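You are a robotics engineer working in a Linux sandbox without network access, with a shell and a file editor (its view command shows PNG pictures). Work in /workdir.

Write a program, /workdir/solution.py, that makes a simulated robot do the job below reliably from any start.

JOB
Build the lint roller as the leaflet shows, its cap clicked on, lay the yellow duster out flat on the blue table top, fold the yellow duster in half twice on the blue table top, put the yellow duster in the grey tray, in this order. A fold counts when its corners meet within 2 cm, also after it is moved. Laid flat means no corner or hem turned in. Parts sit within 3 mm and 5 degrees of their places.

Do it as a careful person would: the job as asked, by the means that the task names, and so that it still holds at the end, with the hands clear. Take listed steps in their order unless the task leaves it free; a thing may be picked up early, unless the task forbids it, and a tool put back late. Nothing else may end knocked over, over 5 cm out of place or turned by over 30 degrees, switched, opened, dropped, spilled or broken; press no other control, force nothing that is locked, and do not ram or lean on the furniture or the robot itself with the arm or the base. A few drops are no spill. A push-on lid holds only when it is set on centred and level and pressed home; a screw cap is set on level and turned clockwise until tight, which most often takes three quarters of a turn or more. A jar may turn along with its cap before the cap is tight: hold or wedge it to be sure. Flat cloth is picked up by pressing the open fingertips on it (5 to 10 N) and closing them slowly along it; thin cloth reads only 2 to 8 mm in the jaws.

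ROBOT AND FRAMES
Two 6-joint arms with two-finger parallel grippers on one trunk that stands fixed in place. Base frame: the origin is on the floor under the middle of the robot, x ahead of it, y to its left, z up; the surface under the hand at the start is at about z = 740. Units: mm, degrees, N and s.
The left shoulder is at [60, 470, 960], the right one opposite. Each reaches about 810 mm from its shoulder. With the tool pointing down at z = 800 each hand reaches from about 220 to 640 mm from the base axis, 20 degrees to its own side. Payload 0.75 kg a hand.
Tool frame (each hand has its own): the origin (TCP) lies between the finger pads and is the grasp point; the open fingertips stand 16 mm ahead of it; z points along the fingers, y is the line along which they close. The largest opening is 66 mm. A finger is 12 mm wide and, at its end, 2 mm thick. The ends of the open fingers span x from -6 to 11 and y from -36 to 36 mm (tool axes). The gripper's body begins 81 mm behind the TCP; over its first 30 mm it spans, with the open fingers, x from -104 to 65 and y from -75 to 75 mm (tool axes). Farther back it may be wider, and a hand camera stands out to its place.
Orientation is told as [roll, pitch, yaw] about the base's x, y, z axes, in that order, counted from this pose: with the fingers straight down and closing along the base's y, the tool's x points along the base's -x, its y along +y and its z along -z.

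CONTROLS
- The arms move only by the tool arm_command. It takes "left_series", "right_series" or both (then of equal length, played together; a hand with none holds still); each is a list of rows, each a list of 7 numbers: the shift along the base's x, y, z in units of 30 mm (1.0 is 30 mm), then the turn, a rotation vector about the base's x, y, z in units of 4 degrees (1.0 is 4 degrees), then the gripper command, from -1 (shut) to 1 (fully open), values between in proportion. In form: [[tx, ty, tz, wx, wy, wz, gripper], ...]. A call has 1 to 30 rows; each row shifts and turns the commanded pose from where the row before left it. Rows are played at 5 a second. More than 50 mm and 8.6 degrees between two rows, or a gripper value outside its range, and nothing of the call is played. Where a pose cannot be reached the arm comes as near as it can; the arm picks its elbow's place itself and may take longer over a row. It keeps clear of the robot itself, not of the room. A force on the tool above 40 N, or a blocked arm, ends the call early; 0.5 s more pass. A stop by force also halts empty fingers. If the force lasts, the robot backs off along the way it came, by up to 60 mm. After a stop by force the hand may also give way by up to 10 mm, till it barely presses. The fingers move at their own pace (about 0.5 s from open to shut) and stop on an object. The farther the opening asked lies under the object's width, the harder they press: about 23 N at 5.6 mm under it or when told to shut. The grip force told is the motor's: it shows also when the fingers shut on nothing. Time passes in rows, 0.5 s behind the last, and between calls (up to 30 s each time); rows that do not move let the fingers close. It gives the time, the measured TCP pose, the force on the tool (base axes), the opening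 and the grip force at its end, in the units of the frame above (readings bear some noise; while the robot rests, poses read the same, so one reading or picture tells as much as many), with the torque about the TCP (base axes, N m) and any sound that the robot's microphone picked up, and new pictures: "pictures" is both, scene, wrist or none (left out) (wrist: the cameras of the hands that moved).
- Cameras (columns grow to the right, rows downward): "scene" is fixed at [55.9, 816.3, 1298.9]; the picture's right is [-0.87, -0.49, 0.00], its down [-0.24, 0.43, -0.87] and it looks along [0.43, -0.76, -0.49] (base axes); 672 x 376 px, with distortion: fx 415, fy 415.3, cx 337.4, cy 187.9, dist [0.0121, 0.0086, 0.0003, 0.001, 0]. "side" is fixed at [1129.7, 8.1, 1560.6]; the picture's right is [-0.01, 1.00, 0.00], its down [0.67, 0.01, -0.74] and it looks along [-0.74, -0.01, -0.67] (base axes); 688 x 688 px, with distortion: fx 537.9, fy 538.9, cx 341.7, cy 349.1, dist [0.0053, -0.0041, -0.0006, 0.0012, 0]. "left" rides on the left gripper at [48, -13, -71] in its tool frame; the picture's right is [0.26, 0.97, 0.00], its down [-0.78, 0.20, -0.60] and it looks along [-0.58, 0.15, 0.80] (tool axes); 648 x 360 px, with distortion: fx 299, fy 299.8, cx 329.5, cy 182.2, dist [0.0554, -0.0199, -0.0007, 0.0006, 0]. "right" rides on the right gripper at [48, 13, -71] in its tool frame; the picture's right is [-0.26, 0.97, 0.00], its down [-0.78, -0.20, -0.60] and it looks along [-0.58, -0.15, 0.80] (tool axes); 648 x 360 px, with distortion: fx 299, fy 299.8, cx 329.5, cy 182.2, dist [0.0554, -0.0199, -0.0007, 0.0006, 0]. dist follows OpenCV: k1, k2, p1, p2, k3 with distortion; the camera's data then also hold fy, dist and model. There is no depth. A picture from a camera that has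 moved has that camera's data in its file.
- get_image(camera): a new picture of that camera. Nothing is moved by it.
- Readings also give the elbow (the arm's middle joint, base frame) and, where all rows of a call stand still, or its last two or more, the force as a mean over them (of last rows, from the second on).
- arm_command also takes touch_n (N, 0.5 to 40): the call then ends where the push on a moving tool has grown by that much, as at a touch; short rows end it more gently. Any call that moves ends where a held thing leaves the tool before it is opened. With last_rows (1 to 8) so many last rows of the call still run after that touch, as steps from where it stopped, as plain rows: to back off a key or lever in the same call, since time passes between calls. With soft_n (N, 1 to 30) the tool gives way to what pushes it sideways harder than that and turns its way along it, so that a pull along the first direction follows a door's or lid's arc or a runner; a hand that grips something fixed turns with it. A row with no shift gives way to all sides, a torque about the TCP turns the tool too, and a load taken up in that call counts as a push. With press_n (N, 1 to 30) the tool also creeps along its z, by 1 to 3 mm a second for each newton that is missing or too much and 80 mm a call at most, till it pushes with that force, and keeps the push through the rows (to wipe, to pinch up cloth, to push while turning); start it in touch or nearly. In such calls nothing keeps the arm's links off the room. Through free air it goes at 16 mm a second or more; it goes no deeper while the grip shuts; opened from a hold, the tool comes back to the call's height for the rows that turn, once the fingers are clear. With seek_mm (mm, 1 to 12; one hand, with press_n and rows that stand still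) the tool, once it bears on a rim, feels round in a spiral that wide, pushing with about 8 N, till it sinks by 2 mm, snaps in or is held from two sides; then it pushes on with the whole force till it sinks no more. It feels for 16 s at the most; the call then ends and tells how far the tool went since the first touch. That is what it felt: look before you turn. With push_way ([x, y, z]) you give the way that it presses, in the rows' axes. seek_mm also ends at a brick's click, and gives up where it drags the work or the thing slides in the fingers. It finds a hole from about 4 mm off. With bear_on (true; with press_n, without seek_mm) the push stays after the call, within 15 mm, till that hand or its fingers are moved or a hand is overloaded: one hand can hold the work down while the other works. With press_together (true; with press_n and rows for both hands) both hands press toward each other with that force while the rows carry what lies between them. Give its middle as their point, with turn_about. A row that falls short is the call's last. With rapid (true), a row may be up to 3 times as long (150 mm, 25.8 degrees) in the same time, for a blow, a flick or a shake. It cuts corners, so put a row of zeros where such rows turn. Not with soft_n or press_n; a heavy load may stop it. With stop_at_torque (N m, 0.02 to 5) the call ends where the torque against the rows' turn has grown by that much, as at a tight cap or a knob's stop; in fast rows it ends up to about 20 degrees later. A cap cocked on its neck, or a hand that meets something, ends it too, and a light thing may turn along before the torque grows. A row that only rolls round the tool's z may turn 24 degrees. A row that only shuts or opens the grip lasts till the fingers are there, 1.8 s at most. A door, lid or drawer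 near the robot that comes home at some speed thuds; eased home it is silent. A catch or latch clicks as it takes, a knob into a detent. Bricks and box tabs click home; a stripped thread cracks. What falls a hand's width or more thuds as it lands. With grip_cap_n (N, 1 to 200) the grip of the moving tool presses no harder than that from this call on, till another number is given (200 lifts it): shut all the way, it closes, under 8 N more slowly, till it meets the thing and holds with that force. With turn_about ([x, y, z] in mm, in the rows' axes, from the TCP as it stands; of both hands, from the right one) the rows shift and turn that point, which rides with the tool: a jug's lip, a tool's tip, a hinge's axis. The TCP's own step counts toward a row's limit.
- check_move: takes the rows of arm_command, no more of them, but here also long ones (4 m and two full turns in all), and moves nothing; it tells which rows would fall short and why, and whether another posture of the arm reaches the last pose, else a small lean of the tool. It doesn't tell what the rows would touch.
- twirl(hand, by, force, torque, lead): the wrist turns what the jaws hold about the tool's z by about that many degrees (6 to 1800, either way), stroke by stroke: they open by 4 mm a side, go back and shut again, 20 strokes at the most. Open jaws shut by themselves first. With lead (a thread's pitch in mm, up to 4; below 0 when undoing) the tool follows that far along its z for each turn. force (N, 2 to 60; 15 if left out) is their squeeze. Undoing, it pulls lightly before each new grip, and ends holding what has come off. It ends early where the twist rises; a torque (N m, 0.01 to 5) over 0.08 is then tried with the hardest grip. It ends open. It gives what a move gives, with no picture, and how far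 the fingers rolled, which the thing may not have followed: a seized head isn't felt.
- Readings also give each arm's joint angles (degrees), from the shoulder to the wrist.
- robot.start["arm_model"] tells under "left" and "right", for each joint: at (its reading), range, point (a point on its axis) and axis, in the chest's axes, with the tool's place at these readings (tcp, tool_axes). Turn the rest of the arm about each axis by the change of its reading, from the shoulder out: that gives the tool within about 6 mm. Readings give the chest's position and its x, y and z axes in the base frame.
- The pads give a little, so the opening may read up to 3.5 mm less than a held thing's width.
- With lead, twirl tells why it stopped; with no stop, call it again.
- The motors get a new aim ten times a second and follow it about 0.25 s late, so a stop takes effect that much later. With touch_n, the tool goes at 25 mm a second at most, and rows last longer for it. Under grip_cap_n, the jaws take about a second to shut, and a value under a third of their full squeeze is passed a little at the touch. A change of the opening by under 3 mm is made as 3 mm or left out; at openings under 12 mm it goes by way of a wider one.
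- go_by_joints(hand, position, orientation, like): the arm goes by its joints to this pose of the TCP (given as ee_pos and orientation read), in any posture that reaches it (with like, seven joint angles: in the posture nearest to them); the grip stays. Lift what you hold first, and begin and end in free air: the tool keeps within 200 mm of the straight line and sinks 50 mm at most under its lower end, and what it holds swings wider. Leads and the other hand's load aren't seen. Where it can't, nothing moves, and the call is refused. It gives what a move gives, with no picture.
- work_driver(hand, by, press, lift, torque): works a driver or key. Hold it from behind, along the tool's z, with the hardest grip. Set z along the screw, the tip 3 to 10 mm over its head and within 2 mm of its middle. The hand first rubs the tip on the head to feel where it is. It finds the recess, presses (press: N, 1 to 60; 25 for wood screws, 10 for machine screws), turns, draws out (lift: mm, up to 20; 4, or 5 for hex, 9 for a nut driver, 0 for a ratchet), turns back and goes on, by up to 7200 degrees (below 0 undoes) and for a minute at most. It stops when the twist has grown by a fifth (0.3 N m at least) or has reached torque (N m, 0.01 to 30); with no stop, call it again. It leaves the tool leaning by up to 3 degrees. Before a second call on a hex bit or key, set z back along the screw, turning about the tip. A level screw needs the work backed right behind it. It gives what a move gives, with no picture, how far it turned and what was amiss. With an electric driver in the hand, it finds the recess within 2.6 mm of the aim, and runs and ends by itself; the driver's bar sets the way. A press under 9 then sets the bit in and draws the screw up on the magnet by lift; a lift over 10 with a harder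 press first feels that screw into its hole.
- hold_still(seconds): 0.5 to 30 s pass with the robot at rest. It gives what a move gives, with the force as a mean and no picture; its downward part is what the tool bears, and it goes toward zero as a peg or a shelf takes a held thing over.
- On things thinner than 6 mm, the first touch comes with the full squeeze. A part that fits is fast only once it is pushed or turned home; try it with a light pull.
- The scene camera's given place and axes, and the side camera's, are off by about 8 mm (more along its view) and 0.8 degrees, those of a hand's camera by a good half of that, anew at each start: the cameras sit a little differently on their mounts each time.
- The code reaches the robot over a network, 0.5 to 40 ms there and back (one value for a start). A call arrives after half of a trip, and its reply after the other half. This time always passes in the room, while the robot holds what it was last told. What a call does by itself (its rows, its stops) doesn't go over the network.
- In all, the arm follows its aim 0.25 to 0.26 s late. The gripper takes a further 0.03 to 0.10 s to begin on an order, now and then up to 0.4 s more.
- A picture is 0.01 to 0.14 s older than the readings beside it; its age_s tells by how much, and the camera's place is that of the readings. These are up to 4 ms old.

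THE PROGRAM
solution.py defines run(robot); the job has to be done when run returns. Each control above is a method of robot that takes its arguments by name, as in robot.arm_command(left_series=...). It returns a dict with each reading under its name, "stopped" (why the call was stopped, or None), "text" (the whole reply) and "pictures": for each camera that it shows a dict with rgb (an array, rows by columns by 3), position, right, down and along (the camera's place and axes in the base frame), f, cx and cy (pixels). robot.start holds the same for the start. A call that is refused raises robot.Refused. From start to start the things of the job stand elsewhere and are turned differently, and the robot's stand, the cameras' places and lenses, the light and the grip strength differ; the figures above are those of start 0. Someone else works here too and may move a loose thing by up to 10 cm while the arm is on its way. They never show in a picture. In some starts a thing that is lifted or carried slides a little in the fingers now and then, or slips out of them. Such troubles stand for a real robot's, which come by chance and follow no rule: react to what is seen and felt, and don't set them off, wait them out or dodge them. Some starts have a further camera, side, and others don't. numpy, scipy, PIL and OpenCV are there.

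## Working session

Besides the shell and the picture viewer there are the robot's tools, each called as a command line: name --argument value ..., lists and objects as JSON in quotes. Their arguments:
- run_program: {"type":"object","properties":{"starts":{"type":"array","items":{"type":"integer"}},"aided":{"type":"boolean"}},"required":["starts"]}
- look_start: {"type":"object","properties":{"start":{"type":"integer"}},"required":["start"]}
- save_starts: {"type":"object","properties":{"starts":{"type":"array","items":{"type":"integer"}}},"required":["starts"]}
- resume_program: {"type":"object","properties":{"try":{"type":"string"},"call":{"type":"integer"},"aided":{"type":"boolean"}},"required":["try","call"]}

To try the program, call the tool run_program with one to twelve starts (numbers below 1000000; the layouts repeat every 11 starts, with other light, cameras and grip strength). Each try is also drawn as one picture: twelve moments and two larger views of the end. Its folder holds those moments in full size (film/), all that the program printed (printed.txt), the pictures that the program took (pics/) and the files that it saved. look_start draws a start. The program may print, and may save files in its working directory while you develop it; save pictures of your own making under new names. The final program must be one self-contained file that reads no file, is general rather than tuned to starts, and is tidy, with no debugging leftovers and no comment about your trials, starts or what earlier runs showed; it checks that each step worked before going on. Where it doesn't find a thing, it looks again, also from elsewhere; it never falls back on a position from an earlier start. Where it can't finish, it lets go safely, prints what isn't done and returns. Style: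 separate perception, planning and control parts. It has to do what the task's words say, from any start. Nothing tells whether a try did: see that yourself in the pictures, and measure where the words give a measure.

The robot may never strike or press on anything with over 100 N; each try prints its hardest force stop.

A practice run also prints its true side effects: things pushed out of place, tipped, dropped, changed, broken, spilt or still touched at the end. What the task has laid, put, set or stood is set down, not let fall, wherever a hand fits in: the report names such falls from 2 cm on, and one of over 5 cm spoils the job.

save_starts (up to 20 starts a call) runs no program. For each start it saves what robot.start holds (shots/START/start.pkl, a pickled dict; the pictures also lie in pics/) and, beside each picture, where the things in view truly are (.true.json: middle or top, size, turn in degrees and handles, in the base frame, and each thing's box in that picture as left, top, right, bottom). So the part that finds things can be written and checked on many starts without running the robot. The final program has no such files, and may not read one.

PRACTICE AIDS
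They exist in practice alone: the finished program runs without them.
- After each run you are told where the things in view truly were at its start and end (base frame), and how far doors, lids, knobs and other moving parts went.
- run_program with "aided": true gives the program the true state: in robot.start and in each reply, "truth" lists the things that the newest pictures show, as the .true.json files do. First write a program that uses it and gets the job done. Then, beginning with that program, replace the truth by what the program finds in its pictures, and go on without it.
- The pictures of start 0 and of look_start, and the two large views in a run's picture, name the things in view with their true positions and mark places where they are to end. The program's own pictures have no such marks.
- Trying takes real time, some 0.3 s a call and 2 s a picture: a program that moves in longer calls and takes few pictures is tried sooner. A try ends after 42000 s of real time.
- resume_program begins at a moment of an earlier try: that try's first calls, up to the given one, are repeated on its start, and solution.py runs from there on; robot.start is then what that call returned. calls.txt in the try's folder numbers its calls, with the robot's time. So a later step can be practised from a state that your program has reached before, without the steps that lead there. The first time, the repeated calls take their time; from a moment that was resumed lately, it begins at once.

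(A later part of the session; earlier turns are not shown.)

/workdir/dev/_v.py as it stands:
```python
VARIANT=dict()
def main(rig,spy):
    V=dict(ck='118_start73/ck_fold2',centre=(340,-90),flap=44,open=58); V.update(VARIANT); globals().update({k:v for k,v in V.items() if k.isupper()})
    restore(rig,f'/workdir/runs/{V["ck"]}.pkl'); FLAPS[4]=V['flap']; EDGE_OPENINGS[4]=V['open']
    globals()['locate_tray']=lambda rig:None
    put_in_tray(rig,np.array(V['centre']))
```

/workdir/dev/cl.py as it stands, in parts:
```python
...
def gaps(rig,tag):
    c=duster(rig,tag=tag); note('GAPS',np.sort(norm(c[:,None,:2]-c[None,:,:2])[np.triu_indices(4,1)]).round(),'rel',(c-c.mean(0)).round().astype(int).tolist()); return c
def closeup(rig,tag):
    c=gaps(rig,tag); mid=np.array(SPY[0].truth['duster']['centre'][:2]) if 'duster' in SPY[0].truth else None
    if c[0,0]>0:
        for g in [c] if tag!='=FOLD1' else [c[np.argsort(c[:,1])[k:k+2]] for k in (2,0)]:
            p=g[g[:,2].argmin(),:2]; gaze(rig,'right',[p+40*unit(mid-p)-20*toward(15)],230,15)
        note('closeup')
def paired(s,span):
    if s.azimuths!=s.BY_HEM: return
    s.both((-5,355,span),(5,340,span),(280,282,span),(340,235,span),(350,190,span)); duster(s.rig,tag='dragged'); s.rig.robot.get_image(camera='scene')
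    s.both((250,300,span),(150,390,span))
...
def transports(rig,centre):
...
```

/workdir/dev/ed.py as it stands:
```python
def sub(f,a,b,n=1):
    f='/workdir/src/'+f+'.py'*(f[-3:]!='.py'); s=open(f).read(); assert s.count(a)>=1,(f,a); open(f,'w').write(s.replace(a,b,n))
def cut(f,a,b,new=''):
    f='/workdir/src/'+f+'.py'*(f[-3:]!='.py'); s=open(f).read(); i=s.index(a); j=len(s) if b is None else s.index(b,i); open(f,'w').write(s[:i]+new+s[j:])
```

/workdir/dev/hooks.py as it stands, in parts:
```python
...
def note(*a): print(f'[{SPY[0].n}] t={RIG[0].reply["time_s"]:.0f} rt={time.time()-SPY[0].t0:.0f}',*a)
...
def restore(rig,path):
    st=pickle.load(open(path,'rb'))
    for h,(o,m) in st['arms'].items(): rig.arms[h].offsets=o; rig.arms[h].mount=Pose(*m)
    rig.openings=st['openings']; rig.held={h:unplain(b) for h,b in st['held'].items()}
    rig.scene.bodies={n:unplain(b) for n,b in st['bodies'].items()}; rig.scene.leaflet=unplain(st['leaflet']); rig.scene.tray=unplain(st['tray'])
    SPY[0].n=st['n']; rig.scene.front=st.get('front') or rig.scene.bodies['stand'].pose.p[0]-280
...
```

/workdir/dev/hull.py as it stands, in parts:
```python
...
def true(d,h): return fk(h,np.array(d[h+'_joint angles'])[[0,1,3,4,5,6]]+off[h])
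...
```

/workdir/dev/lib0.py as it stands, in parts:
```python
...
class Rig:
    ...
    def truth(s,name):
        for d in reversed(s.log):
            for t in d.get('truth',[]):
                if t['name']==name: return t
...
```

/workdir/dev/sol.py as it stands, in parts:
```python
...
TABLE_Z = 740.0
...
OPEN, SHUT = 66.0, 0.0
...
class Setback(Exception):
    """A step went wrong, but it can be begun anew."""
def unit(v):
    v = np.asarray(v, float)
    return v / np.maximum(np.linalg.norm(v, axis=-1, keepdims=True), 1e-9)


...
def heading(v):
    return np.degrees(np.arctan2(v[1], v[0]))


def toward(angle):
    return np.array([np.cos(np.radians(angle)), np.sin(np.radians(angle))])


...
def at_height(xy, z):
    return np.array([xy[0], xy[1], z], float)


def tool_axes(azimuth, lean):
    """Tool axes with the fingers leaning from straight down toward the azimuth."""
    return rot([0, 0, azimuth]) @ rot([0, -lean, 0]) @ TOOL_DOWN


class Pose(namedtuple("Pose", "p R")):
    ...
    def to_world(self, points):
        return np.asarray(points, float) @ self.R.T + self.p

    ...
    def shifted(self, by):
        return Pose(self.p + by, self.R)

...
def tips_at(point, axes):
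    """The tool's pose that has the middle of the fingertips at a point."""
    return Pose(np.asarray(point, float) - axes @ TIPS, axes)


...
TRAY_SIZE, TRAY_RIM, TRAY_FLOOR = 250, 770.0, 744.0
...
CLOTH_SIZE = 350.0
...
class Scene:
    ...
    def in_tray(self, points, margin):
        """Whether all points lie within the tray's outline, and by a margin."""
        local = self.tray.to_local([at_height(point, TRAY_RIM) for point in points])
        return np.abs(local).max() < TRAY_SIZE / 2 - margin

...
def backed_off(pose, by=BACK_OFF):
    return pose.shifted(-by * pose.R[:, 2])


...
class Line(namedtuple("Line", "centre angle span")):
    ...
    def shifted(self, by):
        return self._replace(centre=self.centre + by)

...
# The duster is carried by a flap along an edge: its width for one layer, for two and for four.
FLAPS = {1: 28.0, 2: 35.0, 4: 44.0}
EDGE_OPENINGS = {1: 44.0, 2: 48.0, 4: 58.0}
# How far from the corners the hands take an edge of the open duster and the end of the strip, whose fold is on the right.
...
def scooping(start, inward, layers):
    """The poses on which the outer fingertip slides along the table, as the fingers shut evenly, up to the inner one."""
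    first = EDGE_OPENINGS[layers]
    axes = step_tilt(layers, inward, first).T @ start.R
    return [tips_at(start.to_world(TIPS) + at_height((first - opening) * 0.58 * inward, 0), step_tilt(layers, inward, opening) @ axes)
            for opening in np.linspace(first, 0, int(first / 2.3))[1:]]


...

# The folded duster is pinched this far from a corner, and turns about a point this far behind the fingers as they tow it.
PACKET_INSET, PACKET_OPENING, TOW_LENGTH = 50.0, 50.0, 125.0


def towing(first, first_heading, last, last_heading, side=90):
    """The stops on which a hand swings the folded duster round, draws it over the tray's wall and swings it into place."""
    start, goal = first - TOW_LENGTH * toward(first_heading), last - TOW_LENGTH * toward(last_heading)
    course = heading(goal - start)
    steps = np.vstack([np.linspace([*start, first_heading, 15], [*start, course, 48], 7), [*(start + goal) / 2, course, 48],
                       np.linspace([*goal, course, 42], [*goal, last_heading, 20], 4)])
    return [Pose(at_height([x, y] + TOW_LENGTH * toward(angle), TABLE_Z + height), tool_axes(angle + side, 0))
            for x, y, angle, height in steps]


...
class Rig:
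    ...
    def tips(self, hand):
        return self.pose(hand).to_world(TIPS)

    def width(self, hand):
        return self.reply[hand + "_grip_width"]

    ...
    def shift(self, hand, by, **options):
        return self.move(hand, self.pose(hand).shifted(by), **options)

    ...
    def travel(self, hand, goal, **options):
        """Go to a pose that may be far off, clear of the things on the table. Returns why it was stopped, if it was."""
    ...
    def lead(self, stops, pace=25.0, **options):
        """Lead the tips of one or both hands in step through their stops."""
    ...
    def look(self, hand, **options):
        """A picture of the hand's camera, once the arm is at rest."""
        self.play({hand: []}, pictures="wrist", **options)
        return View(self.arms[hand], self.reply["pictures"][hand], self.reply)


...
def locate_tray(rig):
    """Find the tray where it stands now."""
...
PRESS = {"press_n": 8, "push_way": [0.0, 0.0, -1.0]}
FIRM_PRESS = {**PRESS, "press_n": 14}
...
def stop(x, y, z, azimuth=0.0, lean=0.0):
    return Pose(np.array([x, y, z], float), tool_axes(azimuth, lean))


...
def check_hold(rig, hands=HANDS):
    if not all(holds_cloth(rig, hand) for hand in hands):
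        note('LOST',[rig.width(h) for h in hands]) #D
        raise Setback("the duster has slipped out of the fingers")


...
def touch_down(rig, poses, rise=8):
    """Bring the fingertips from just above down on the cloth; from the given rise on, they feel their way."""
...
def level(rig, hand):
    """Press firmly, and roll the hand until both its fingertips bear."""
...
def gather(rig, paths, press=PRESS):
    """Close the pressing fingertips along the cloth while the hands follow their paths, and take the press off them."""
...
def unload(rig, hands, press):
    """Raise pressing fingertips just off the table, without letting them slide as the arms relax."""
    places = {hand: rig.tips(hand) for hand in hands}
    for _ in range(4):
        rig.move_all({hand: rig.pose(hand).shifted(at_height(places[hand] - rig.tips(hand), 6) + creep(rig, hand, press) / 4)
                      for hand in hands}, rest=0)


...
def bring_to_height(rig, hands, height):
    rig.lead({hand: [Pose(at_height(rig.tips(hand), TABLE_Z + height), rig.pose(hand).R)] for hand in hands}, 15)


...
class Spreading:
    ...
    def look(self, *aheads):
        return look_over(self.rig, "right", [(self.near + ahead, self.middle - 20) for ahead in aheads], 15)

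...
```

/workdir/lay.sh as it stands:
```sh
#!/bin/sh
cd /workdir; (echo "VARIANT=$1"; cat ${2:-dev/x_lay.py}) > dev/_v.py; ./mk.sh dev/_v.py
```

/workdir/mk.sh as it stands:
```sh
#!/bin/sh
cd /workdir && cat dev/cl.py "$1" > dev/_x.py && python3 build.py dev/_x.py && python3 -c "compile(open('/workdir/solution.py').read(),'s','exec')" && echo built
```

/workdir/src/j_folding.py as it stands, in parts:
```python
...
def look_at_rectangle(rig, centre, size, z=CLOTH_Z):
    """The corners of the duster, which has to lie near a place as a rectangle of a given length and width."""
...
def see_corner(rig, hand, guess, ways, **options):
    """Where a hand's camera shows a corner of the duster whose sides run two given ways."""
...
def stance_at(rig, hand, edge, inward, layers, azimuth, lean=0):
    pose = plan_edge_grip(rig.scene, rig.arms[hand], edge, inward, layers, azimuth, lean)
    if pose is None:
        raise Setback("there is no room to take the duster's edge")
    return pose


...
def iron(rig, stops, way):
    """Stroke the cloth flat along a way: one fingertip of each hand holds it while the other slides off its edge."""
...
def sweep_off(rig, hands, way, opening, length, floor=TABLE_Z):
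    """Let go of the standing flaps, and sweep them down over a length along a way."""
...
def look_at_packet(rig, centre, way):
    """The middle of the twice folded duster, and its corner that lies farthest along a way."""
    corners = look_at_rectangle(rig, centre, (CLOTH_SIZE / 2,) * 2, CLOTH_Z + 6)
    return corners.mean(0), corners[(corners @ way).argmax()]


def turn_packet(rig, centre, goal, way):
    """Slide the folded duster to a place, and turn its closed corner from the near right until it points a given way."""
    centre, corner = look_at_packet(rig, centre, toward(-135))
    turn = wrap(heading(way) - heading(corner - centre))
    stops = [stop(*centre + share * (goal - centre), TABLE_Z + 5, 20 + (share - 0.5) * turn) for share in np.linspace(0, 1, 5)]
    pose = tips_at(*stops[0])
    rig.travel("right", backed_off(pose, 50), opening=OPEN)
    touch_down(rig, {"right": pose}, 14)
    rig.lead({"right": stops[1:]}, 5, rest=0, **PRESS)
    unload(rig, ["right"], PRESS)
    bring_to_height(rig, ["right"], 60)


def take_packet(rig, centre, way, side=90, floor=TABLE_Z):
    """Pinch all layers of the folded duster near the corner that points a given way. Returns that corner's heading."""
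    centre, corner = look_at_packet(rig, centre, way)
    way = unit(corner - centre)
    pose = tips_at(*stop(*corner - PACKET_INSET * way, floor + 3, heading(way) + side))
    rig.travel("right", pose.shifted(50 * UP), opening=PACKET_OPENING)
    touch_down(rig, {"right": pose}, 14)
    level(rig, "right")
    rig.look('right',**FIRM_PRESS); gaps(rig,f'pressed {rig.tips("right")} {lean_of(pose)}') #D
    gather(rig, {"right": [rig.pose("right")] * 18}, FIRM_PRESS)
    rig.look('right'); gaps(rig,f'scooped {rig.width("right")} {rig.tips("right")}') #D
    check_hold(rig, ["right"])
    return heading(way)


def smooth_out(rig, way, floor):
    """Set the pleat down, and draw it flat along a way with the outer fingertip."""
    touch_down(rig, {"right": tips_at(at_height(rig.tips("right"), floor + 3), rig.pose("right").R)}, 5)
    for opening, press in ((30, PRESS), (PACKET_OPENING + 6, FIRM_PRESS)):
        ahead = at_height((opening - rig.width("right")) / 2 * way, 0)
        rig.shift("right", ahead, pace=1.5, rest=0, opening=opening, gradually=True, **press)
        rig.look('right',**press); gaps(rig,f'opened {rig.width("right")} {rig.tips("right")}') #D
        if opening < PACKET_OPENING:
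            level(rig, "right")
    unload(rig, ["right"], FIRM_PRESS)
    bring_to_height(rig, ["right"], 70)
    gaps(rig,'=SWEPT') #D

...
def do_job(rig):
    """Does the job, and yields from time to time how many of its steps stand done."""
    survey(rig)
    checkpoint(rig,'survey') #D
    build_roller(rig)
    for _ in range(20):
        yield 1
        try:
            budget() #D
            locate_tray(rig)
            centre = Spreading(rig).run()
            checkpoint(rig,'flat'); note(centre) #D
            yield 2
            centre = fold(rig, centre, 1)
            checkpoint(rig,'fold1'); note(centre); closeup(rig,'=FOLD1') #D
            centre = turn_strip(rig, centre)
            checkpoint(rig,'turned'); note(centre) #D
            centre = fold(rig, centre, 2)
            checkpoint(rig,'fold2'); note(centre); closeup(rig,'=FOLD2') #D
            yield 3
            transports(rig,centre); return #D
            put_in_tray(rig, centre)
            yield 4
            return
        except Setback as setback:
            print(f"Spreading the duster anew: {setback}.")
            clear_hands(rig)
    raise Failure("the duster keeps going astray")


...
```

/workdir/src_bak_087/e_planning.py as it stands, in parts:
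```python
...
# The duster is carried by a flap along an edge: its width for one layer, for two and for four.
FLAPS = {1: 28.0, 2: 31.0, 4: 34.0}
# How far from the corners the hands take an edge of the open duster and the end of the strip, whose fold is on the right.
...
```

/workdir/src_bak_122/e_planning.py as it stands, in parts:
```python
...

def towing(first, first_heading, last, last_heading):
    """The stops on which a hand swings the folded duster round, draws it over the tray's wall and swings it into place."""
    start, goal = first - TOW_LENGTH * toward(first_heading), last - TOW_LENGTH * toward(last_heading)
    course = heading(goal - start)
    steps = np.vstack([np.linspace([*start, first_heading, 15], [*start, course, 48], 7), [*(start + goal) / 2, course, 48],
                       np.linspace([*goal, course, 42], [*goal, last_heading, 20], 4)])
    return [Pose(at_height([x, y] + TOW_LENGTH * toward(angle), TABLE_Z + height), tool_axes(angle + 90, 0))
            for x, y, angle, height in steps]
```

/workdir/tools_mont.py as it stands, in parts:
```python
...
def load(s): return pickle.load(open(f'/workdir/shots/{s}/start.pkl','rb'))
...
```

```bash
cd /workdir && python3 - <<'E'
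import json,glob
for s in range(11):
    seen={}
    for f in glob.glob(f'shots/{s}/pics/*.true.json'):
        d=json.load(open(f)); d=d if isinstance(d,list) else d.get('things',d)
        for t in d:
            if 'table' in t['name'] or t['name']=='grey tray': seen[t['name']]={k:v for k,v in t.items() if k in('top','centre','size','middle','turn')}
    print(s,seen)
E
sed -n 1,243p src/a_geometry.py
```

```text
0 {'blue table top': {'top': [560.0, -45.0, 740.0], 'size': [1250.0, 700.0]}, 'grey tray': {'centre': [390.0, -390.0, 755.0], 'size': [250.0, 250.0, 30.0]}}
1 {'grey tray': {'centre': [440.0, -340.0, 755.0], 'size': [250.0, 250.0, 30.0]}}
2 {'blue table top': {'top': [610.0, -45.0, 740.0], 'size': [1250.0, 700.0]}}
3 {'blue table top': {'top': [560.0, -45.0, 740.0], 'size': [1250.0, 700.0]}, 'grey tray': {'centre': [390.0, -390.0, 755.0], 'size': [250.0, 250.0, 30.0]}}
4 {'blue table top': {'top': [560.0, 5.0, 740.0], 'size': [1250.0, 700.0]}, 'grey tray': {'centre': [390.0, -340.0, 755.0], 'size': [250.0, 250.0, 30.0]}}
5 {'blue table top': {'top': [510.0, 5.0, 740.0], 'size': [1250.0, 700.0]}, 'grey tray': {'centre': [340.0, -340.0, 755.0], 'size': [250.0, 250.0, 30.0]}}
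6 {'blue table top': {'top': [510.0, -45.0, 740.0], 'size': [1250.0, 700.0]}}
7 {'blue table top': {'top': [560.0, -145.0, 740.0], 'size': [1250.0, 700.0]}, 'grey tray': {'centre': [390.0, -490.0, 755.0], 'size': [250.0, 250.0, 30.0]}}
8 {'blue table top': {'top': [560.0, -95.0, 740.0], 'size': [1250.0, 700.0]}}
9 {'blue table top': {'top': [560.0, -95.0, 740.0], 'size': [1250.0, 700.0]}, 'grey tray': {'centre': [390.0, -440.0, 755.0], 'size': [250.0, 250.0, 30.0]}}
10 {'blue table top': {'top': [560.0, -45.0, 740.0], 'size': [1250.0, 700.0]}}
"""Build a lint roller, then spread a duster, fold it twice and put it in a tray.

The program has five parts: geometry, perception, planning, control and the job.
Lengths are in mm and angles in degrees, in the robot's base frame unless told otherwise.
"""
from collections import namedtuple
from copy import copy
from functools import cache
from itertools import product

import cv2
import numpy as np
from scipy.optimize import least_squares
from scipy.spatial.transform import Rotation

# ======================================================================================
# Geometry
# ======================================================================================

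TABLE_Z = 740.0
HANDS = ("left", "right")
OPEN, SHUT = 66.0, 0.0
UP = np.array([0.0, 0.0, 1.0])
TOOL_DOWN = np.diag([-1.0, 1.0, -1.0])
TIPS = np.array([3.9, 0.0, 15.4])


class Failure(Exception):
    """A step of the job can't be done."""


class Setback(Exception):
    """A step went wrong, but it can be begun anew."""


def unit(v):
    v = np.asarray(v, float)
    return v / np.maximum(np.linalg.norm(v, axis=-1, keepdims=True), 1e-9)


def norm(v):
    return np.linalg.norm(v, axis=-1)


def rot(vector):
    """The matrix of a rotation vector."""
    return cv2.Rodrigues(np.radians(np.asarray(vector, float)))[0]


def rotvec(matrix):
    return np.degrees(Rotation.from_matrix(matrix).as_rotvec())


def turn_between(a, b):
    """The least rotation that takes direction a to direction b."""
    axis = np.cross(a, b)
    return rot(unit(axis) * np.degrees(np.arctan2(norm(axis), np.dot(a, b))))


def heading(v):
    return np.degrees(np.arctan2(v[1], v[0]))


def toward(angle):
    return np.array([np.cos(np.radians(angle)), np.sin(np.radians(angle))])


def wrap(angle):
    return (angle + 180) % 360 - 180


def at_height(xy, z):
    return np.array([xy[0], xy[1], z], float)


def tool_axes(azimuth, lean):
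    """Tool axes with the fingers leaning from straight down toward the azimuth."""
    return rot([0, 0, azimuth]) @ rot([0, -lean, 0]) @ TOOL_DOWN


class Pose(namedtuple("Pose", "p R")):
    """A place p and axes R (as columns)."""

    def __matmul__(self, other):
        return Pose(self.p + self.R @ other.p, self.R @ other.R)

    def inverse(self):
        return Pose(-self.p @ self.R, self.R.T)

    def to_world(self, points):
        return np.asarray(points, float) @ self.R.T + self.p

    def to_local(self, points):
        return (np.asarray(points, float) - self.p) @ self.R

    def shifted(self, by):
        return Pose(self.p + by, self.R)

    def nudged(self, step):
        """Shifted by step[:3] and turned by step[3:], both in its own axes."""
        return self @ Pose(np.asarray(step[:3], float), rot(step[3:]))

    def step_to(self, other):
        change = self.inverse() @ other
        return np.r_[change.p, rotvec(change.R)]


def between(a, b, share):
    """The pose that lies by that share along the straight way from pose a to pose b."""
    return a.nudged(share * a.step_to(b))


def upright(xy, z=TABLE_Z):
    return Pose(at_height(xy, z), np.eye(3))


def tips_at(point, axes):
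    """The tool's pose that has the middle of the fingertips at a point."""
    return Pose(np.asarray(point, float) - axes @ TIPS, axes)


def distance_to_segment(points, a, b):
    share = np.clip((points - a) @ (b - a) / max((b - a) @ (b - a), 1e-9), 0, 1)
    return norm(points - a - share[..., None] * (b - a))


class Arm:
    """The kinematics of one arm, with the calibration of its joints and its camera."""

    UPPER = np.array([60.0, 0.0, 300.0])
    FOREARM, HAND = 300.0, 199.75
    LIMITS = np.array([[-170, -98, 22, -120, 15, -168], [170, 66, 170, 120, 121, 168]])
    LINK_TO_TOOL = np.array([[0.0, 0, 1], [0, 1, 0], [-1, 0, 0]])

    def __init__(self, hand):
        self.hand = hand
        self.side = side = 1 if hand == "right" else -1
        self.shoulder = np.array([60.0, -470.0 * side, 960.0])
        self.offsets = np.zeros(6)
        along = unit([-0.5766, -0.1527 * side, 0.8026])
        right = unit(np.cross([0, 0, side], along) * side * -1)
        self.mount = Pose(np.array([48.1, 12.7 * side, -71.4]),
                          np.column_stack([right, np.cross(along, right), along]))

    def links(self, q):
        """The elbow, the wrist and the tool's pose at the joint angles q."""
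        waist = rot([0, 0, self.side * q[0]])
        elbow = self.shoulder + waist @ rot([0, q[1], 0]) @ self.UPPER
        forearm = waist @ rot([0, q[1] + q[2] - 90, 0])
        wrist = elbow + self.FOREARM * forearm[:, 0]
        axes = (forearm @ rot([self.side * q[3], 0, 0]) @ rot([0, q[4], 0])
                @ rot([self.side * q[5], 0, 0]) @ self.LINK_TO_TOOL)
        return elbow, wrist, Pose(wrist + self.HAND * axes[:, 2], axes)

    def pose(self, q):
        return self.links(q)[2]

    def joints(self, pose):
        """The joint angles for a tool pose, with the arm stretched where it is too far."""
        span = pose.p - self.HAND * pose.R[:, 2] - self.shoulder
        upper = norm(self.UPPER)
        length = np.clip(norm(span), 20, upper + self.FOREARM - 1e-6)
        rise = np.degrees(np.arcsin(unit(span)[2]))
        at_shoulder, at_wrist = (np.degrees(np.arccos((a * a + length ** 2 - b * b) / (2 * a * length)))
                                 for a, b in ((upper, self.FOREARM), (self.FOREARM, upper)))
        lift = np.degrees(np.arctan2(self.UPPER[2], self.UPPER[0])) - rise - at_shoulder
        dip = at_wrist - rise
        m = (rot([0, 0, heading(span)]) @ rot([0, dip, 0])).T @ pose.R @ self.LINK_TO_TOOL.T
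        return np.array([self.side * heading(span), lift, dip + 90 - lift,
                         self.side * heading([-m[2, 0], m[1, 0]]),
                         np.degrees(np.arccos(np.clip(m[0, 0], -1, 1))),
                         self.side * heading([m[0, 2], m[0, 1]])])

    def leeway(self, pose):
        """How far the joints are from their limits at a tool pose; below zero it is out of reach."""
        q = self.joints(pose) - self.offsets
        return min((q - self.LIMITS[0]).min(), (self.LIMITS[1] - q).min())

    def at_ease(self, pose):
        """Whether a tool pose is far enough within reach for the arm's sag to do no harm."""
        return norm(pose.p - self.HAND * pose.R[:, 2] - self.shoulder) < 582 and self.joints(pose)[4] < 115

    def capsules(self, pose):
        """The arm at a tool pose as segments with radii."""
        elbow, wrist, _ = self.links(self.joints(pose))
        hand = [((0, 0, -200), (0, 0, -100), 45), ((0, -65, -90), (0, 65, -90), 32),
                ((-95, 0, -117), (-20, 0, -117), 32), ((20, 0, -86), (52, 0, -86), 22), ((0, 0, -80), (4, 0, 0), 25)]
        return [(elbow, wrist, 45)] + [(*pose.to_world([a, b]), radius) for a, b, radius in hand]

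    def reading(self, reply):
        """The joint angles and the tool's pose as the motors tell them."""
        q = np.delete(np.array(reply[self.hand + "_joint angles"], float), 2)
        turn = Rotation.from_euler("xyz", reply[self.hand + "_orientation"], degrees=True)
        return q, Pose(np.array(reply[self.hand + "_ee_pos"], float), turn.as_matrix() @ TOOL_DOWN)

    def corrected(self, q, told, play=0.0):
        """Where the tool truly is when the motors tell q and the pose told."""
        return self.pose(q + self.offsets + play) @ self.pose(q).inverse() @ told

    def outward(self, point):
        return heading(np.asarray(point)[:2] - self.shoulder[:2])


# A finger's cross sections in the tool frame: z, the span in x, the span in y beyond the opening.
FINGER_SECTIONS = [(15.4, (-0.9, 8.7), (0, 2.2)), (-30, (-19, 21), (3, 22)), (-40, (-28, 31), (3, 28)),
                   (-52, (-26, 29), (3, 28)), (-66, (-19, 21), (3, 27))]
# The spans of the gripper's rail, back plate, bracket, front block, motor and wrist in the tool frame.
GRIPPER_BOXES = [((-17, 17), (-75, 75), (-100, -76)), ((-35, 33), (-75, 75), (-101, -98)),
                 ((-38, -20), (-13, 13), (-135, -87)), ((-115, -58), (-24, 24), (-138, -97)),
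                 ((-35, 15), (-22, 22), (-135, -100)), ((-33, 33), (-33, 33), (-225, -135))]


def finger_blocks(opening):
    """The corners of the convex pieces of both fingers, in the tool frame."""
    return [np.array([[x, side * (opening / 2 + y), z] for z, xs, ys in pair for x in xs for y in ys])
            for side in (-1, 1) for pair in zip(FINGER_SECTIONS, FINGER_SECTIONS[1:])]


# The roller's parts as stacks of round or ten-sided prisms (radius, bottom, top, sides),
# with the further circles (radius, height) that show on them.
Shape = namedtuple("Shape", "prisms circles")
SHAPES = {
    "holder": Shape([(36.0, 0, 5, 0), (16.4, 5, 48.7, 0)], []),
    "handle": Shape([(10.9, 48.7, 97.2, 0), (28.0, 97.2, 101.2, 0), (5.0, 101.2, 210.5, 0)], [(3.4, 213.4)]),
    "ring": Shape([(16.35, 0.6, 11.55, 0)], [(5.7, 12)]),
    "drum": Shape([(18.15, 0, 88, 10)], [(5.2, 88)]),
    "roll": Shape([(23.5, 0, 100, 0)], [(19.7, 100)]),
    "cap": Shape([(22.0, 0.3, 3, 0), (10.5, 3, 17.2, 0)], []),
    "cover": Shape([(27.2, 0, 125, 0)], []),
}
SHAPES["stand"] = Shape(SHAPES["holder"].prisms + SHAPES["handle"].prisms, SHAPES["handle"].circles)
PARTS = ("ring", "drum", "roll", "cap", "cover")

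# A body's pose has its origin in the middle of its foot and its z along its axis.
Body = namedtuple("Body", "name pose")


def height_of(name):
    return SHAPES[name].prisms[-1][2]


def radius_of(name):
    return max(prism[0] for prism in SHAPES[name].prisms)
```

View /workdir/start0/pics/000_side.png

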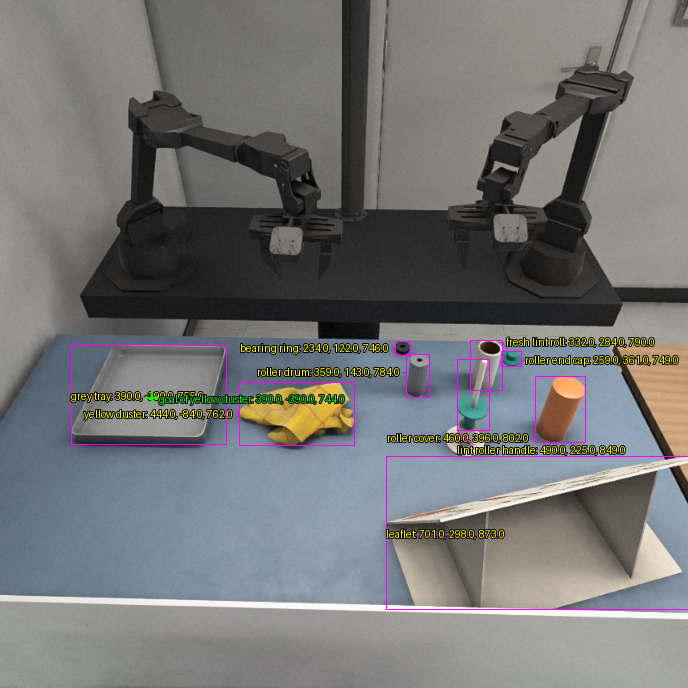

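```bash
cd /workdir && python3 - <<'E'
import glob,re,numpy as np
for r in sorted(glob.glob('runs/1[12]*')):
    try: L=open(r+'/out.txt',errors='ignore').read().splitlines()
    except: continue
    for i,l in enumerate(L):
        if '=FOLD2' in l:
            c=np.array(eval(re.search(r'\[\[.*\]\]',l).group()))
            print(r,l.split()[0],l.split()[2],np.ptp(c,axis=0),(c-c.max(0)*[1,1,0]-[0,0,740]).tolist(), L[i-1][-16:])
E
python3 dev/stacks.py '123_*' 4
```

```text
runs/113_start77 [1018] rt=4279 [ 7 10  2] [[0, -10, 2], [-4, -3, 1], [-7, 0, 2], [-3, -8, 3]] 79 [356.4 -77.7]
runs/113_start79 [1468] rt=5736 [17  9 12] [[-8, -7, 13], [-17, -2, 3], [-12, 0, 5], [0, -9, 1]] 35 [392.5 -85.7]
runs/113_start82 [1361] rt=5317 [ 9 11 10] [[-9, -2, 14], [-8, 0, 7], [-2, -11, 4], [0, -7, 5]] 16 [360.3 -78.3]
runs/113_start84 [963] rt=3653 [16 16 11] [[0, -10, 7], [-3, -16, 6], [-1, -13, 1], [-16, 0, 12]] 53 [317.5 -70.9]
runs/113_start87 [1124] rt=4293 [114 132   7] [[0, 0, 7], [-4, 0, 5], [-7, -78, 10], [-114, -132, 12]] 92 [358.3 -91.3]
runs/118_start73 [998] rt=1027 [ 5  8 13] [[0, -4, 11], [-2, -1, 10], [0, 0, 1], [-5, -8, 14]] checkpoint fold2
runs/122_start100 [842] rt=3749 [17 12  1] [[-17, 0, 2], [-16, -9, 1], [-11, -12, 1], [0, -7, 1]] 48 [368.2 -67.6]
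runs/122_start101 [1035] rt=4099 [14  9 13] [[0, -2, 9], [-12, 0, 6], [-14, -2, 1], [-7, -9, 14]] 98 [355.3 -93.3]
runs/122_start106 [1372] rt=6609 [10 19  4] [[0, -1, 4], [-3, 0, 1], [0, -4, 3], [-10, -19, 5]] 08 [315.9 -73.4]
runs/122_start107 [953] rt=4200 [14  4  6] [[0, -3, 7], [-10, 0, 4], [-5, -3, 1], [-14, -4, 7]] 99 [351.1 -63.7]
runs/122_start108 [1246] rt=5642 [12  3 17] [[0, -1, 3], [-8, -3, 18], [-12, 0, 15], [-4, -2, 1]] 41 [382.4 -63.6]
runs/123_start112 [903] rt=3815 [9 7 8] [[0, -5, 9], [-5, 0, 2], [-3, -2, 1], [-9, -7, 8]] 14 [385.5 -89.2]
runs/123_start113 [1002] rt=4491 [13  5 16] [[0, -5, 4], [-12, 0, 18], [-13, -3, 9], [-4, -4, 2]] 90 [391.9 -76.6]
runs/123_start114 [802] rt=3346 [12 13  9] [[-8, 0, 10], [-12, -8, 2], [-10, -12, 3], [0, -13, 1]]  [ 352.  -101.3]
runs/123_start117 [975] rt=4227 [14  7 18] [[-1, -7, 17], [0, -2, 5], [-1, 0, 4], [-14, -7, 22]] 26 [327.6 -71.2]
runs/123_start118 [1078] rt=4964 [ 8 30  9] [[0, 0, 7], [-6, -30, 10], [-8, -7, 1], [-5, -4, 3]] 63 [362.1 -73. ]
runs/123_start119 [1189] rt=5673 [16  4 19] [[0, 0, 5], [-9, -4, 4], [-9, -1, 1], [-16, -1, 20]] 73 [382.6 -58.8]
runs/123_start120 [962] rt=4190 [ 9 10 17] [[0, -7, 13], [-1, -10, 8], [-1, -5, 1], [-9, 0, 18]] 89 [360.2 -72.4]
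runs/123_start121 [945] rt=4023 [11  2 16] [[0, -1, 11], [-4, -2, 7], [-6, -1, 1], [-11, 0, 17]] 22 [356.6 -81.9]
```

View /workdir/view/m.png

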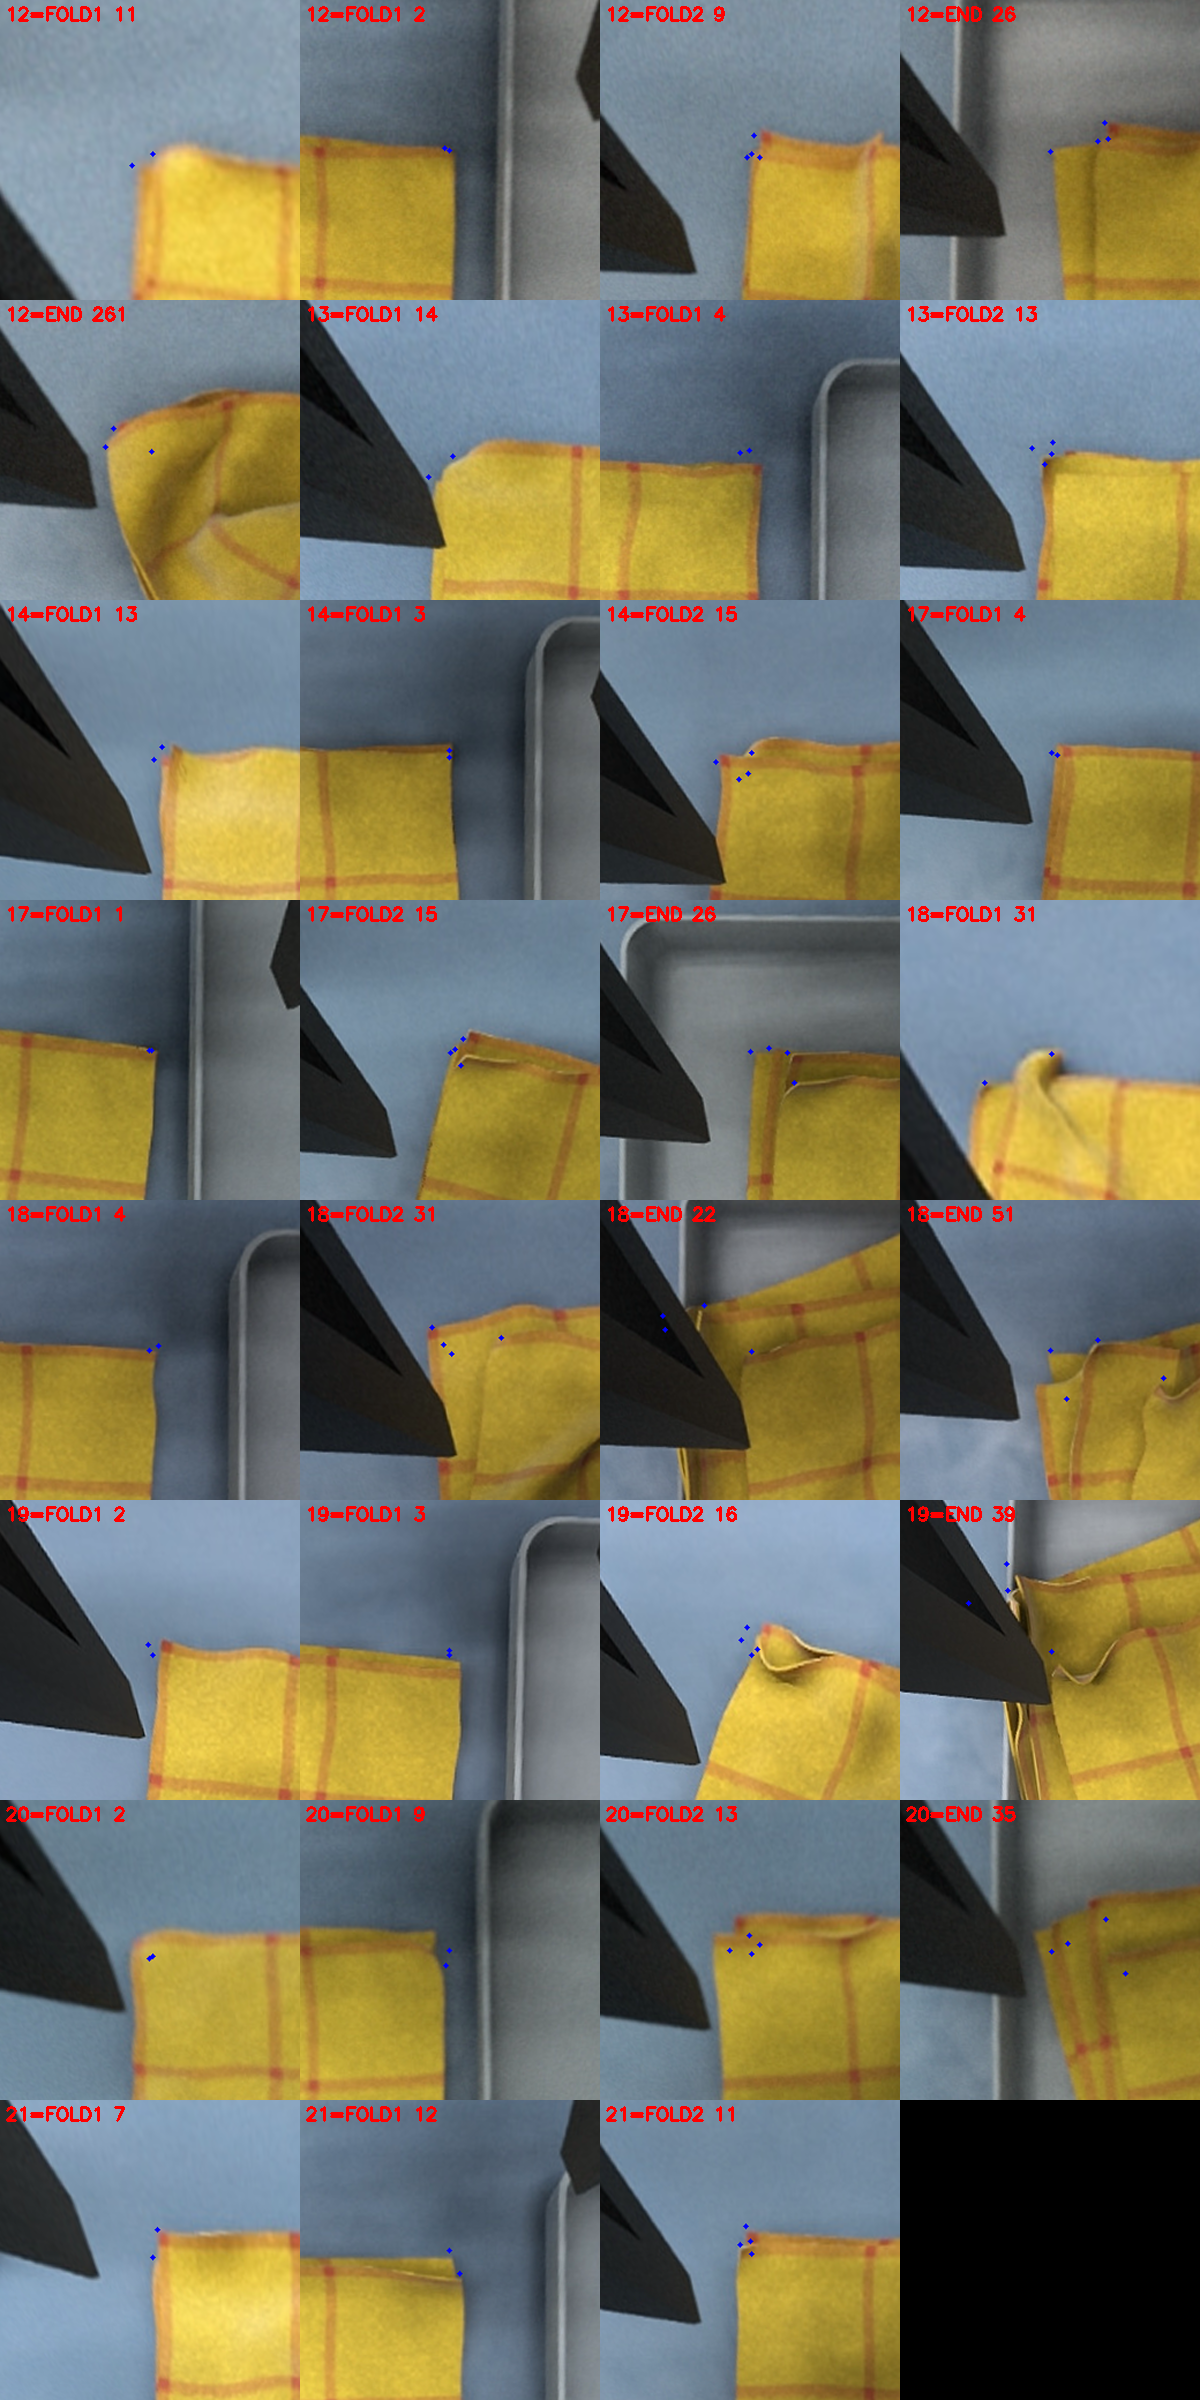

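```bash
cd /workdir && cat dev/dry.py dev/ed.py && python3 - <<'E'
import sys; sys.path.insert(0,'dev'); from ed import *
cut('j_folding','def turn_packet','# ======================================================================================\n# The job as a whole','''def turn_packet(rig, centre, goal, way):
    """Slide the folded duster to a place, and turn its four corners from the far left until they point a given way."""
    centre, stack = look_at_packet(rig, centre, toward(45))
    turn = heading(way) - heading(stack - centre)
    stops = [stop(*centre + share * (goal - centre), TABLE_Z + 5, 20 + (share - 0.5) * turn) for share in np.linspace(0, 1, 5)]
    pose = tips_at(*stops[0])
    rig.travel("right", backed_off(pose, 50), opening=OPEN)
    touch_down(rig, {"right": pose}, 14)
    rig.lead({"right": stops[1:]}, 5, rest=0, **PRESS)
    unload(rig, ["right"], PRESS)
    bring_to_height(rig, ["right"], 60)


def take_packet(rig, centre, way):
    """Take all layers of the folded duster next to their corners, so that these can't shift. Returns the corners' heading."""
    centre, stack = look_at_packet(rig, centre, way)
    first_heading = heading(stack - centre)
    inward, along = toward(first_heading - 135), toward(first_heading + 135)

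    def plan():
        return stance_at(rig, "right", stack + PACKET_MARGIN * along, inward, 4, heading(along))

    rig.travel("right", plan().shifted(at_height(-30 * along, 60)), opening=EDGE_OPENINGS[4])
    stack = see_corner(rig, "right", stack, (inward, along))
    touch_down(rig, {"right": plan()}, 16)
    level(rig, "right")
    rig.look('right',**FIRM_PRESS); layers(rig,'pressed',inward,along,EDGE_OPENINGS[4]/2) #D
    gather(rig, {"right": scooping(rig.pose("right"), inward, 4)}, FIRM_PRESS)
    rig.look('right'); layers(rig,'scooped',inward,along) #D
    check_hold(rig, ["right"])
    return first_heading


def put_in_tray(rig, centre):
    """Draw the folded duster in over the tray's wall; the less it is lifted, the flatter it stays."""
    locate_tray(rig)
    tray = rig.scene.tray
    ahead, left = tray.R[:2, :2].T
    way, ready = unit(ahead - left), tray.to_world([-30, 275, 0])[:2]
    turn_packet(rig, centre, ready, way)
    first_heading = take_packet(rig, ready, way)
    stack = tray.to_world([CLOTH_SIZE / 4 - 14, 4 - CLOTH_SIZE / 4, 0])[:2]
    place = stack - FLAPS[4] * ahead + PACKET_MARGIN * left
    rig.lead({"right": towing(rig.tips("right")[:2], first_heading, place, heading(way))}, 10)
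    check_hold(rig, ["right"])
    rig.look('right'); layers(rig,'towed',-ahead,left) #D
    sweep_off(rig, ["right"], ahead, 26, 30, TRAY_FLOOR + 2)
    gaps(rig,'=SWEPT') #D
    for inset in (12, 26):
        iron(rig, {"right": stop(*stack - 42 * ahead + inset * left, TRAY_FLOOR + 5, heading(left))}, ahead)
    corners = look_at_rectangle(rig, tray.p[:2], (CLOTH_SIZE / 2,) * 2, TRAY_FLOOR + 8)
    note('INTRAY',(corners-tray.p[:2]).round().tolist()); closeup(rig,'=END') #D
    if not rig.scene.in_tray(corners, 0):
        raise Setback("the duster doesn't lie within the tray")


''')
sub('j_folding','            transports(rig,centre); return #D\n','')
sub('e_planning','''# The folded duster is pinched this far from a corner, and turns about a point this far behind the fingers as they tow it.
PACKET_INSET, PACKET_OPENING, TOW_LENGTH = 50.0, 50.0, 125.0''','''# The folded duster is taken this far from its corners, and turns about a point this far behind the fingers as they tow it.
PACKET_MARGIN, TOW_LENGTH = 30.0, 148.0''')
sub('e_planning','last_heading, side=90):','last_heading):')
sub('e_planning','tool_axes(angle + side, 0))','tool_axes(angle + 135, 0))')
sub('e_planning','4: 44.0}','4: 34.0}')
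sub('e_planning','4: 58.0}','4: 48.0}')
s=open('dev/cl.py').read(); s=s[:s.index('def paired')]
s+='''def layers(rig,tag,inward,along,off=0):
    rig.robot.get_image(camera='side' if 'side' in rig.robot.start['pictures'] else 'scene'); t=SPY[0].truth.get('duster'); tips=rig.tips('right')
    c=np.array(t['own_corners']) if t else np.zeros((4,3)); d=c-tips
    note('=L',tag,'w',rig.width('right'),tips,np.c_[-d[:,:2]@inward+off,-d[:,:2]@along,d[:,2]].round().astype(int).tolist())
'''
open('dev/cl.py','w').write(s)
E
grep -n "def cut" -A8 dev/ed.py; sed -n '/^def put_in_tray/,/^STEPS/p' src/j_folding.py | tail -12
```

```text
import sys,pickle,time,os; sys.path.insert(0,'/workdir/dev'); os.chdir('/tmp')
g={'__name__':'x'}; exec(open('/workdir/solution.py').read(),g); globals().update({k:v for k,v in g.items() if not k.startswith('__')})
log=pickle.load(open('/workdir/runs/122_start101/log.pkl','rb'))
class Fake:
    Refused=RuntimeError
    def __init__(s): s.start=next(d for d in log[1030:] if d['call']=='arm_command'); s.start['pictures']={}
spy=SPY[0]=Spy(Fake()); rig=RIG[0]=Rig(spy); restore(rig,'/workdir/runs/122_start101/ck_fold2.pkl')
P={h:rig.pose(h) for h in HANDS}; W={h:60 for h in HANDS}
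Rig.pose=lambda s,h:P[h]; Rig.width=lambda s,h:W[h]; Rig.torque=lambda s,h:np.zeros(3)
def play(s,paths,rest=1,opening=None,gradually=False,**o):
    for h,p in paths.items():
        s._rows(h,p,max(map(len,paths.values()))+rest,opening,gradually)
        if p: P[h]=p[-1]
        if opening is not None: W[h]=max(opening,8)
        print(sys._getframe(1).f_code.co_name,len(p),s.tips(h).round(),round(lean_of(P[h])),W[h],o.get('press_n',''))
Rig.play=play; Rig.look=lambda s,h,**o:None
g['gaps']=g['closeup']=lambda rig,tag:print(tag); g['locate_tray']=lambda rig:None
ang=[0,38,0,0,0,38,0,0]*3
g['look_at_rectangle']=lambda rig,c,size,z=0:(lambda a:np.array([c+124*toward(45+90*k+a) for k in range(4)]))(ang.pop(0))
c=np.array([370,-80.]); put_in_tray(rig,c); print(out_by_stack(rig))
def sub(f,a,b,n=1):
    f='/workdir/src/'+f+'.py'*(f[-3:]!='.py'); s=open(f).read(); assert s.count(a)>=1,(f,a); open(f,'w').write(s.replace(a,b,n))
def cut(f,a,b,new=''):
    f='/workdir/src/'+f+'.py'*(f[-3:]!='.py'); s=open(f).read(); i=s.index(a); j=len(s) if b is None else s.index(b,i); open(f,'w').write(s[:i]+new+s[j:])
3:def cut(f,a,b,new=''):
4-    f='/workdir/src/'+f+'.py'*(f[-3:]!='.py'); s=open(f).read(); i=s.index(a); j=len(s) if b is None else s.index(b,i); open(f,'w').write(s[:i]+new+s[j:])
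        iron(rig, {"right": stop(*stack - 42 * ahead + inset * left, TRAY_FLOOR + 5, heading(left))}, ahead)
    corners = look_at_rectangle(rig, tray.p[:2], (CLOTH_SIZE / 2,) * 2, TRAY_FLOOR + 8)
    note('INTRAY',(corners-tray.p[:2]).round().tolist()); closeup(rig,'=END') #D
    if not rig.scene.in_tray(corners, 0):
        raise Setback("the duster doesn't lie within the tray")


# ======================================================================================
# The job as a whole
# ======================================================================================

STEPS = ("build the lint roller", "lay the duster out flat", "fold the duster twice", "put the duster in the tray")
```

```bash
cd /workdir && for r in $(ls runs | awk -F_ '$1>=113 && $1<=121' | tail -10); do echo $r $(stat -c %w runs/$r | cut -c12-19) $(stat -c %w runs/$r/out.txt | cut -c12-19) $(stat -c %y runs/$r/out.txt | cut -c12-19) $(head -1 runs/$r/out.txt | cut -c1-30) $(grep -a rt= runs/$r/out.txt | tail -1 | cut -c1-30); done
cat > dev/x_t2.py <<'E'
def main(rig,spy):
    V=dict(ck='123_start114/ck_fold2',centre=(352,-101),flap=34,open=48); V.update(VARIANT); globals().update({k:v for k,v in V.items() if k.isupper()})
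    restore(rig,f'/workdir/runs/{V["ck"]}.pkl'); FLAPS[4]=V['flap']; EDGE_OPENINGS[4]=V['open']
    globals()['locate_tray']=lambda rig:None
    put_in_tray(rig,np.array(V['centre']))
E
./lay.sh "dict()" dev/x_t2.py
sed -i "s/^g\['gaps'\]=/g['see_corner']=lambda r,h,c,w:c; g['layers']=lambda *a:0; g['gaps']=/; s/; print(out_by_stack(rig))//; s/^ang=.*/ang=[0]*9/" dev/dry.py; python3 dev/dry.py | grep -v "^move_all [01] " | head -70; grep -a "checkpoint fold2" runs/123_start114/out.txt
```

```text
114_start97 09:48:55 09:48:55 10:35:28 [42] t=86 rt=126 grasp ring 22 [621] t=862 rt=2793 hem [322.
114_start98 09:48:52 09:48:53 10:34:51 [32] t=54 rt=82 grasp ring 28 [606] t=819 rt=2758 hem [432.
114_start99 09:49:22 09:49:23 10:35:40 [32] t=55 rt=87 grasp ring 13 [623] t=834 rt=2777 hem [298.
115_start73 10:46:09 11:24:33 11:25:04 [738] t=994 rt=1 Ground(near=2 [742] t=1001 rt=25 hung [[372,
116_start73 11:34:32 11:34:36 11:42:17 [738] t=994 rt=1 Ground(near=2 [822] t=1114 rt=461 >> flat2 2
117_start73 11:43:27 11:43:28 11:50:06 [738] t=994 rt=1 Ground(near=2 [810] t=1105 rt=398 >> free2 2
118_start73 11:55:12 11:55:13 12:17:26 [741] t=999 rt=19 far corner [1060] t=1419 rt=1333 closeup
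119_start73 12:19:12 12:35:45 12:43:02 [1002] t=1334 rt=6 RECT (175.0 [1073] t=1428 rt=438 GAPS [ 4.
120_start73 12:44:35 12:44:38 12:51:38 [1002] t=1334 rt=6 RECT (175.0 [1078] t=1429 rt=421 closeup
121_start73 12:53:02 12:53:05 12:59:53 [1002] t=1334 rt=7 RECT (175.0 [1082] t=1443 rt=407 closeup
built
travel 25 [370. -80. 795.] 0 66.0 
move_all 3 [369. -82. 775.] 0 66.0 
move_all 2 [369. -82. 763.] 0 66.0 
grip 0 [369. -82. 759.] 0 66.0 8
lead 17 [ 408. -115.  745.] 0 66.0 8
lead 3 [ 409. -114.  800.] 0 66.0 
travel 19 [ 486. -203.  800.] 2 48.0 
move_all 6 [ 484. -174.  772.] 2 48.0 
move_all 2 [ 484. -174.  760.] 2 48.0 
grip 0 [ 484. -174.  756.] 2 48.0 8
level 1 [ 481. -176.  756.] 2 48.0 14
[1034] t=1392 rt=0 level right 2.3:0
gather 19 [ 449. -179.  756.] 10 8 14
grip 0 [ 449. -179.  756.] 10 8 
[1034] t=1392 rt=0   gathered [8] [array([ 448.9, -178.8,  756. ])]
lead 50 [ 478. -444.  760.] 0 8 
move_all 5 [ 491. -444.  760.] 0 26 
lead 3 [ 501. -444.  757.] 0 26 
lead 3 [ 511. -444.  757.] 0 26 
lead 3 [ 520. -444.  757.] 0 26 
move_all 5 [ 520. -444.  807.] 0 26 
=SWEPT
move_all 2 [ 470. -462.  794.] 3 8 
move_all 3 [ 467. -462.  773.] 3 8 
move_all 2 [ 467. -462.  761.] 3 8 
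grip 0 [ 467. -462.  757.] 3 8 8
move_all 13 [ 492. -462.  757.] 3 50 8
[1034] t=1392 rt=0   ironed [array([ 492.3, -461.5,  757. ])]
lead 2 [ 493. -462.  800.] 3 50 
=IRON
move_all 3 [ 467. -448.  773.] 3 8 
move_all 2 [ 467. -448.  761.] 3 8 
grip 0 [ 467. -448.  757.] 3 8 8
move_all 13 [ 492. -448.  757.] 3 50 8
[1034] t=1392 rt=0   ironed [array([ 492.3, -447.6,  757. ])]
lead 2 [ 493. -448.  800.] 3 50 
=IRON
[1034] t=1392 rt=0 INTRAY [[88.0, 88.0], [-88.0, 88.0], [-88.0, -88.0], [88.0, -88.0]]
=END
[801] t=1129 rt=3345 checkpoint fold2
```

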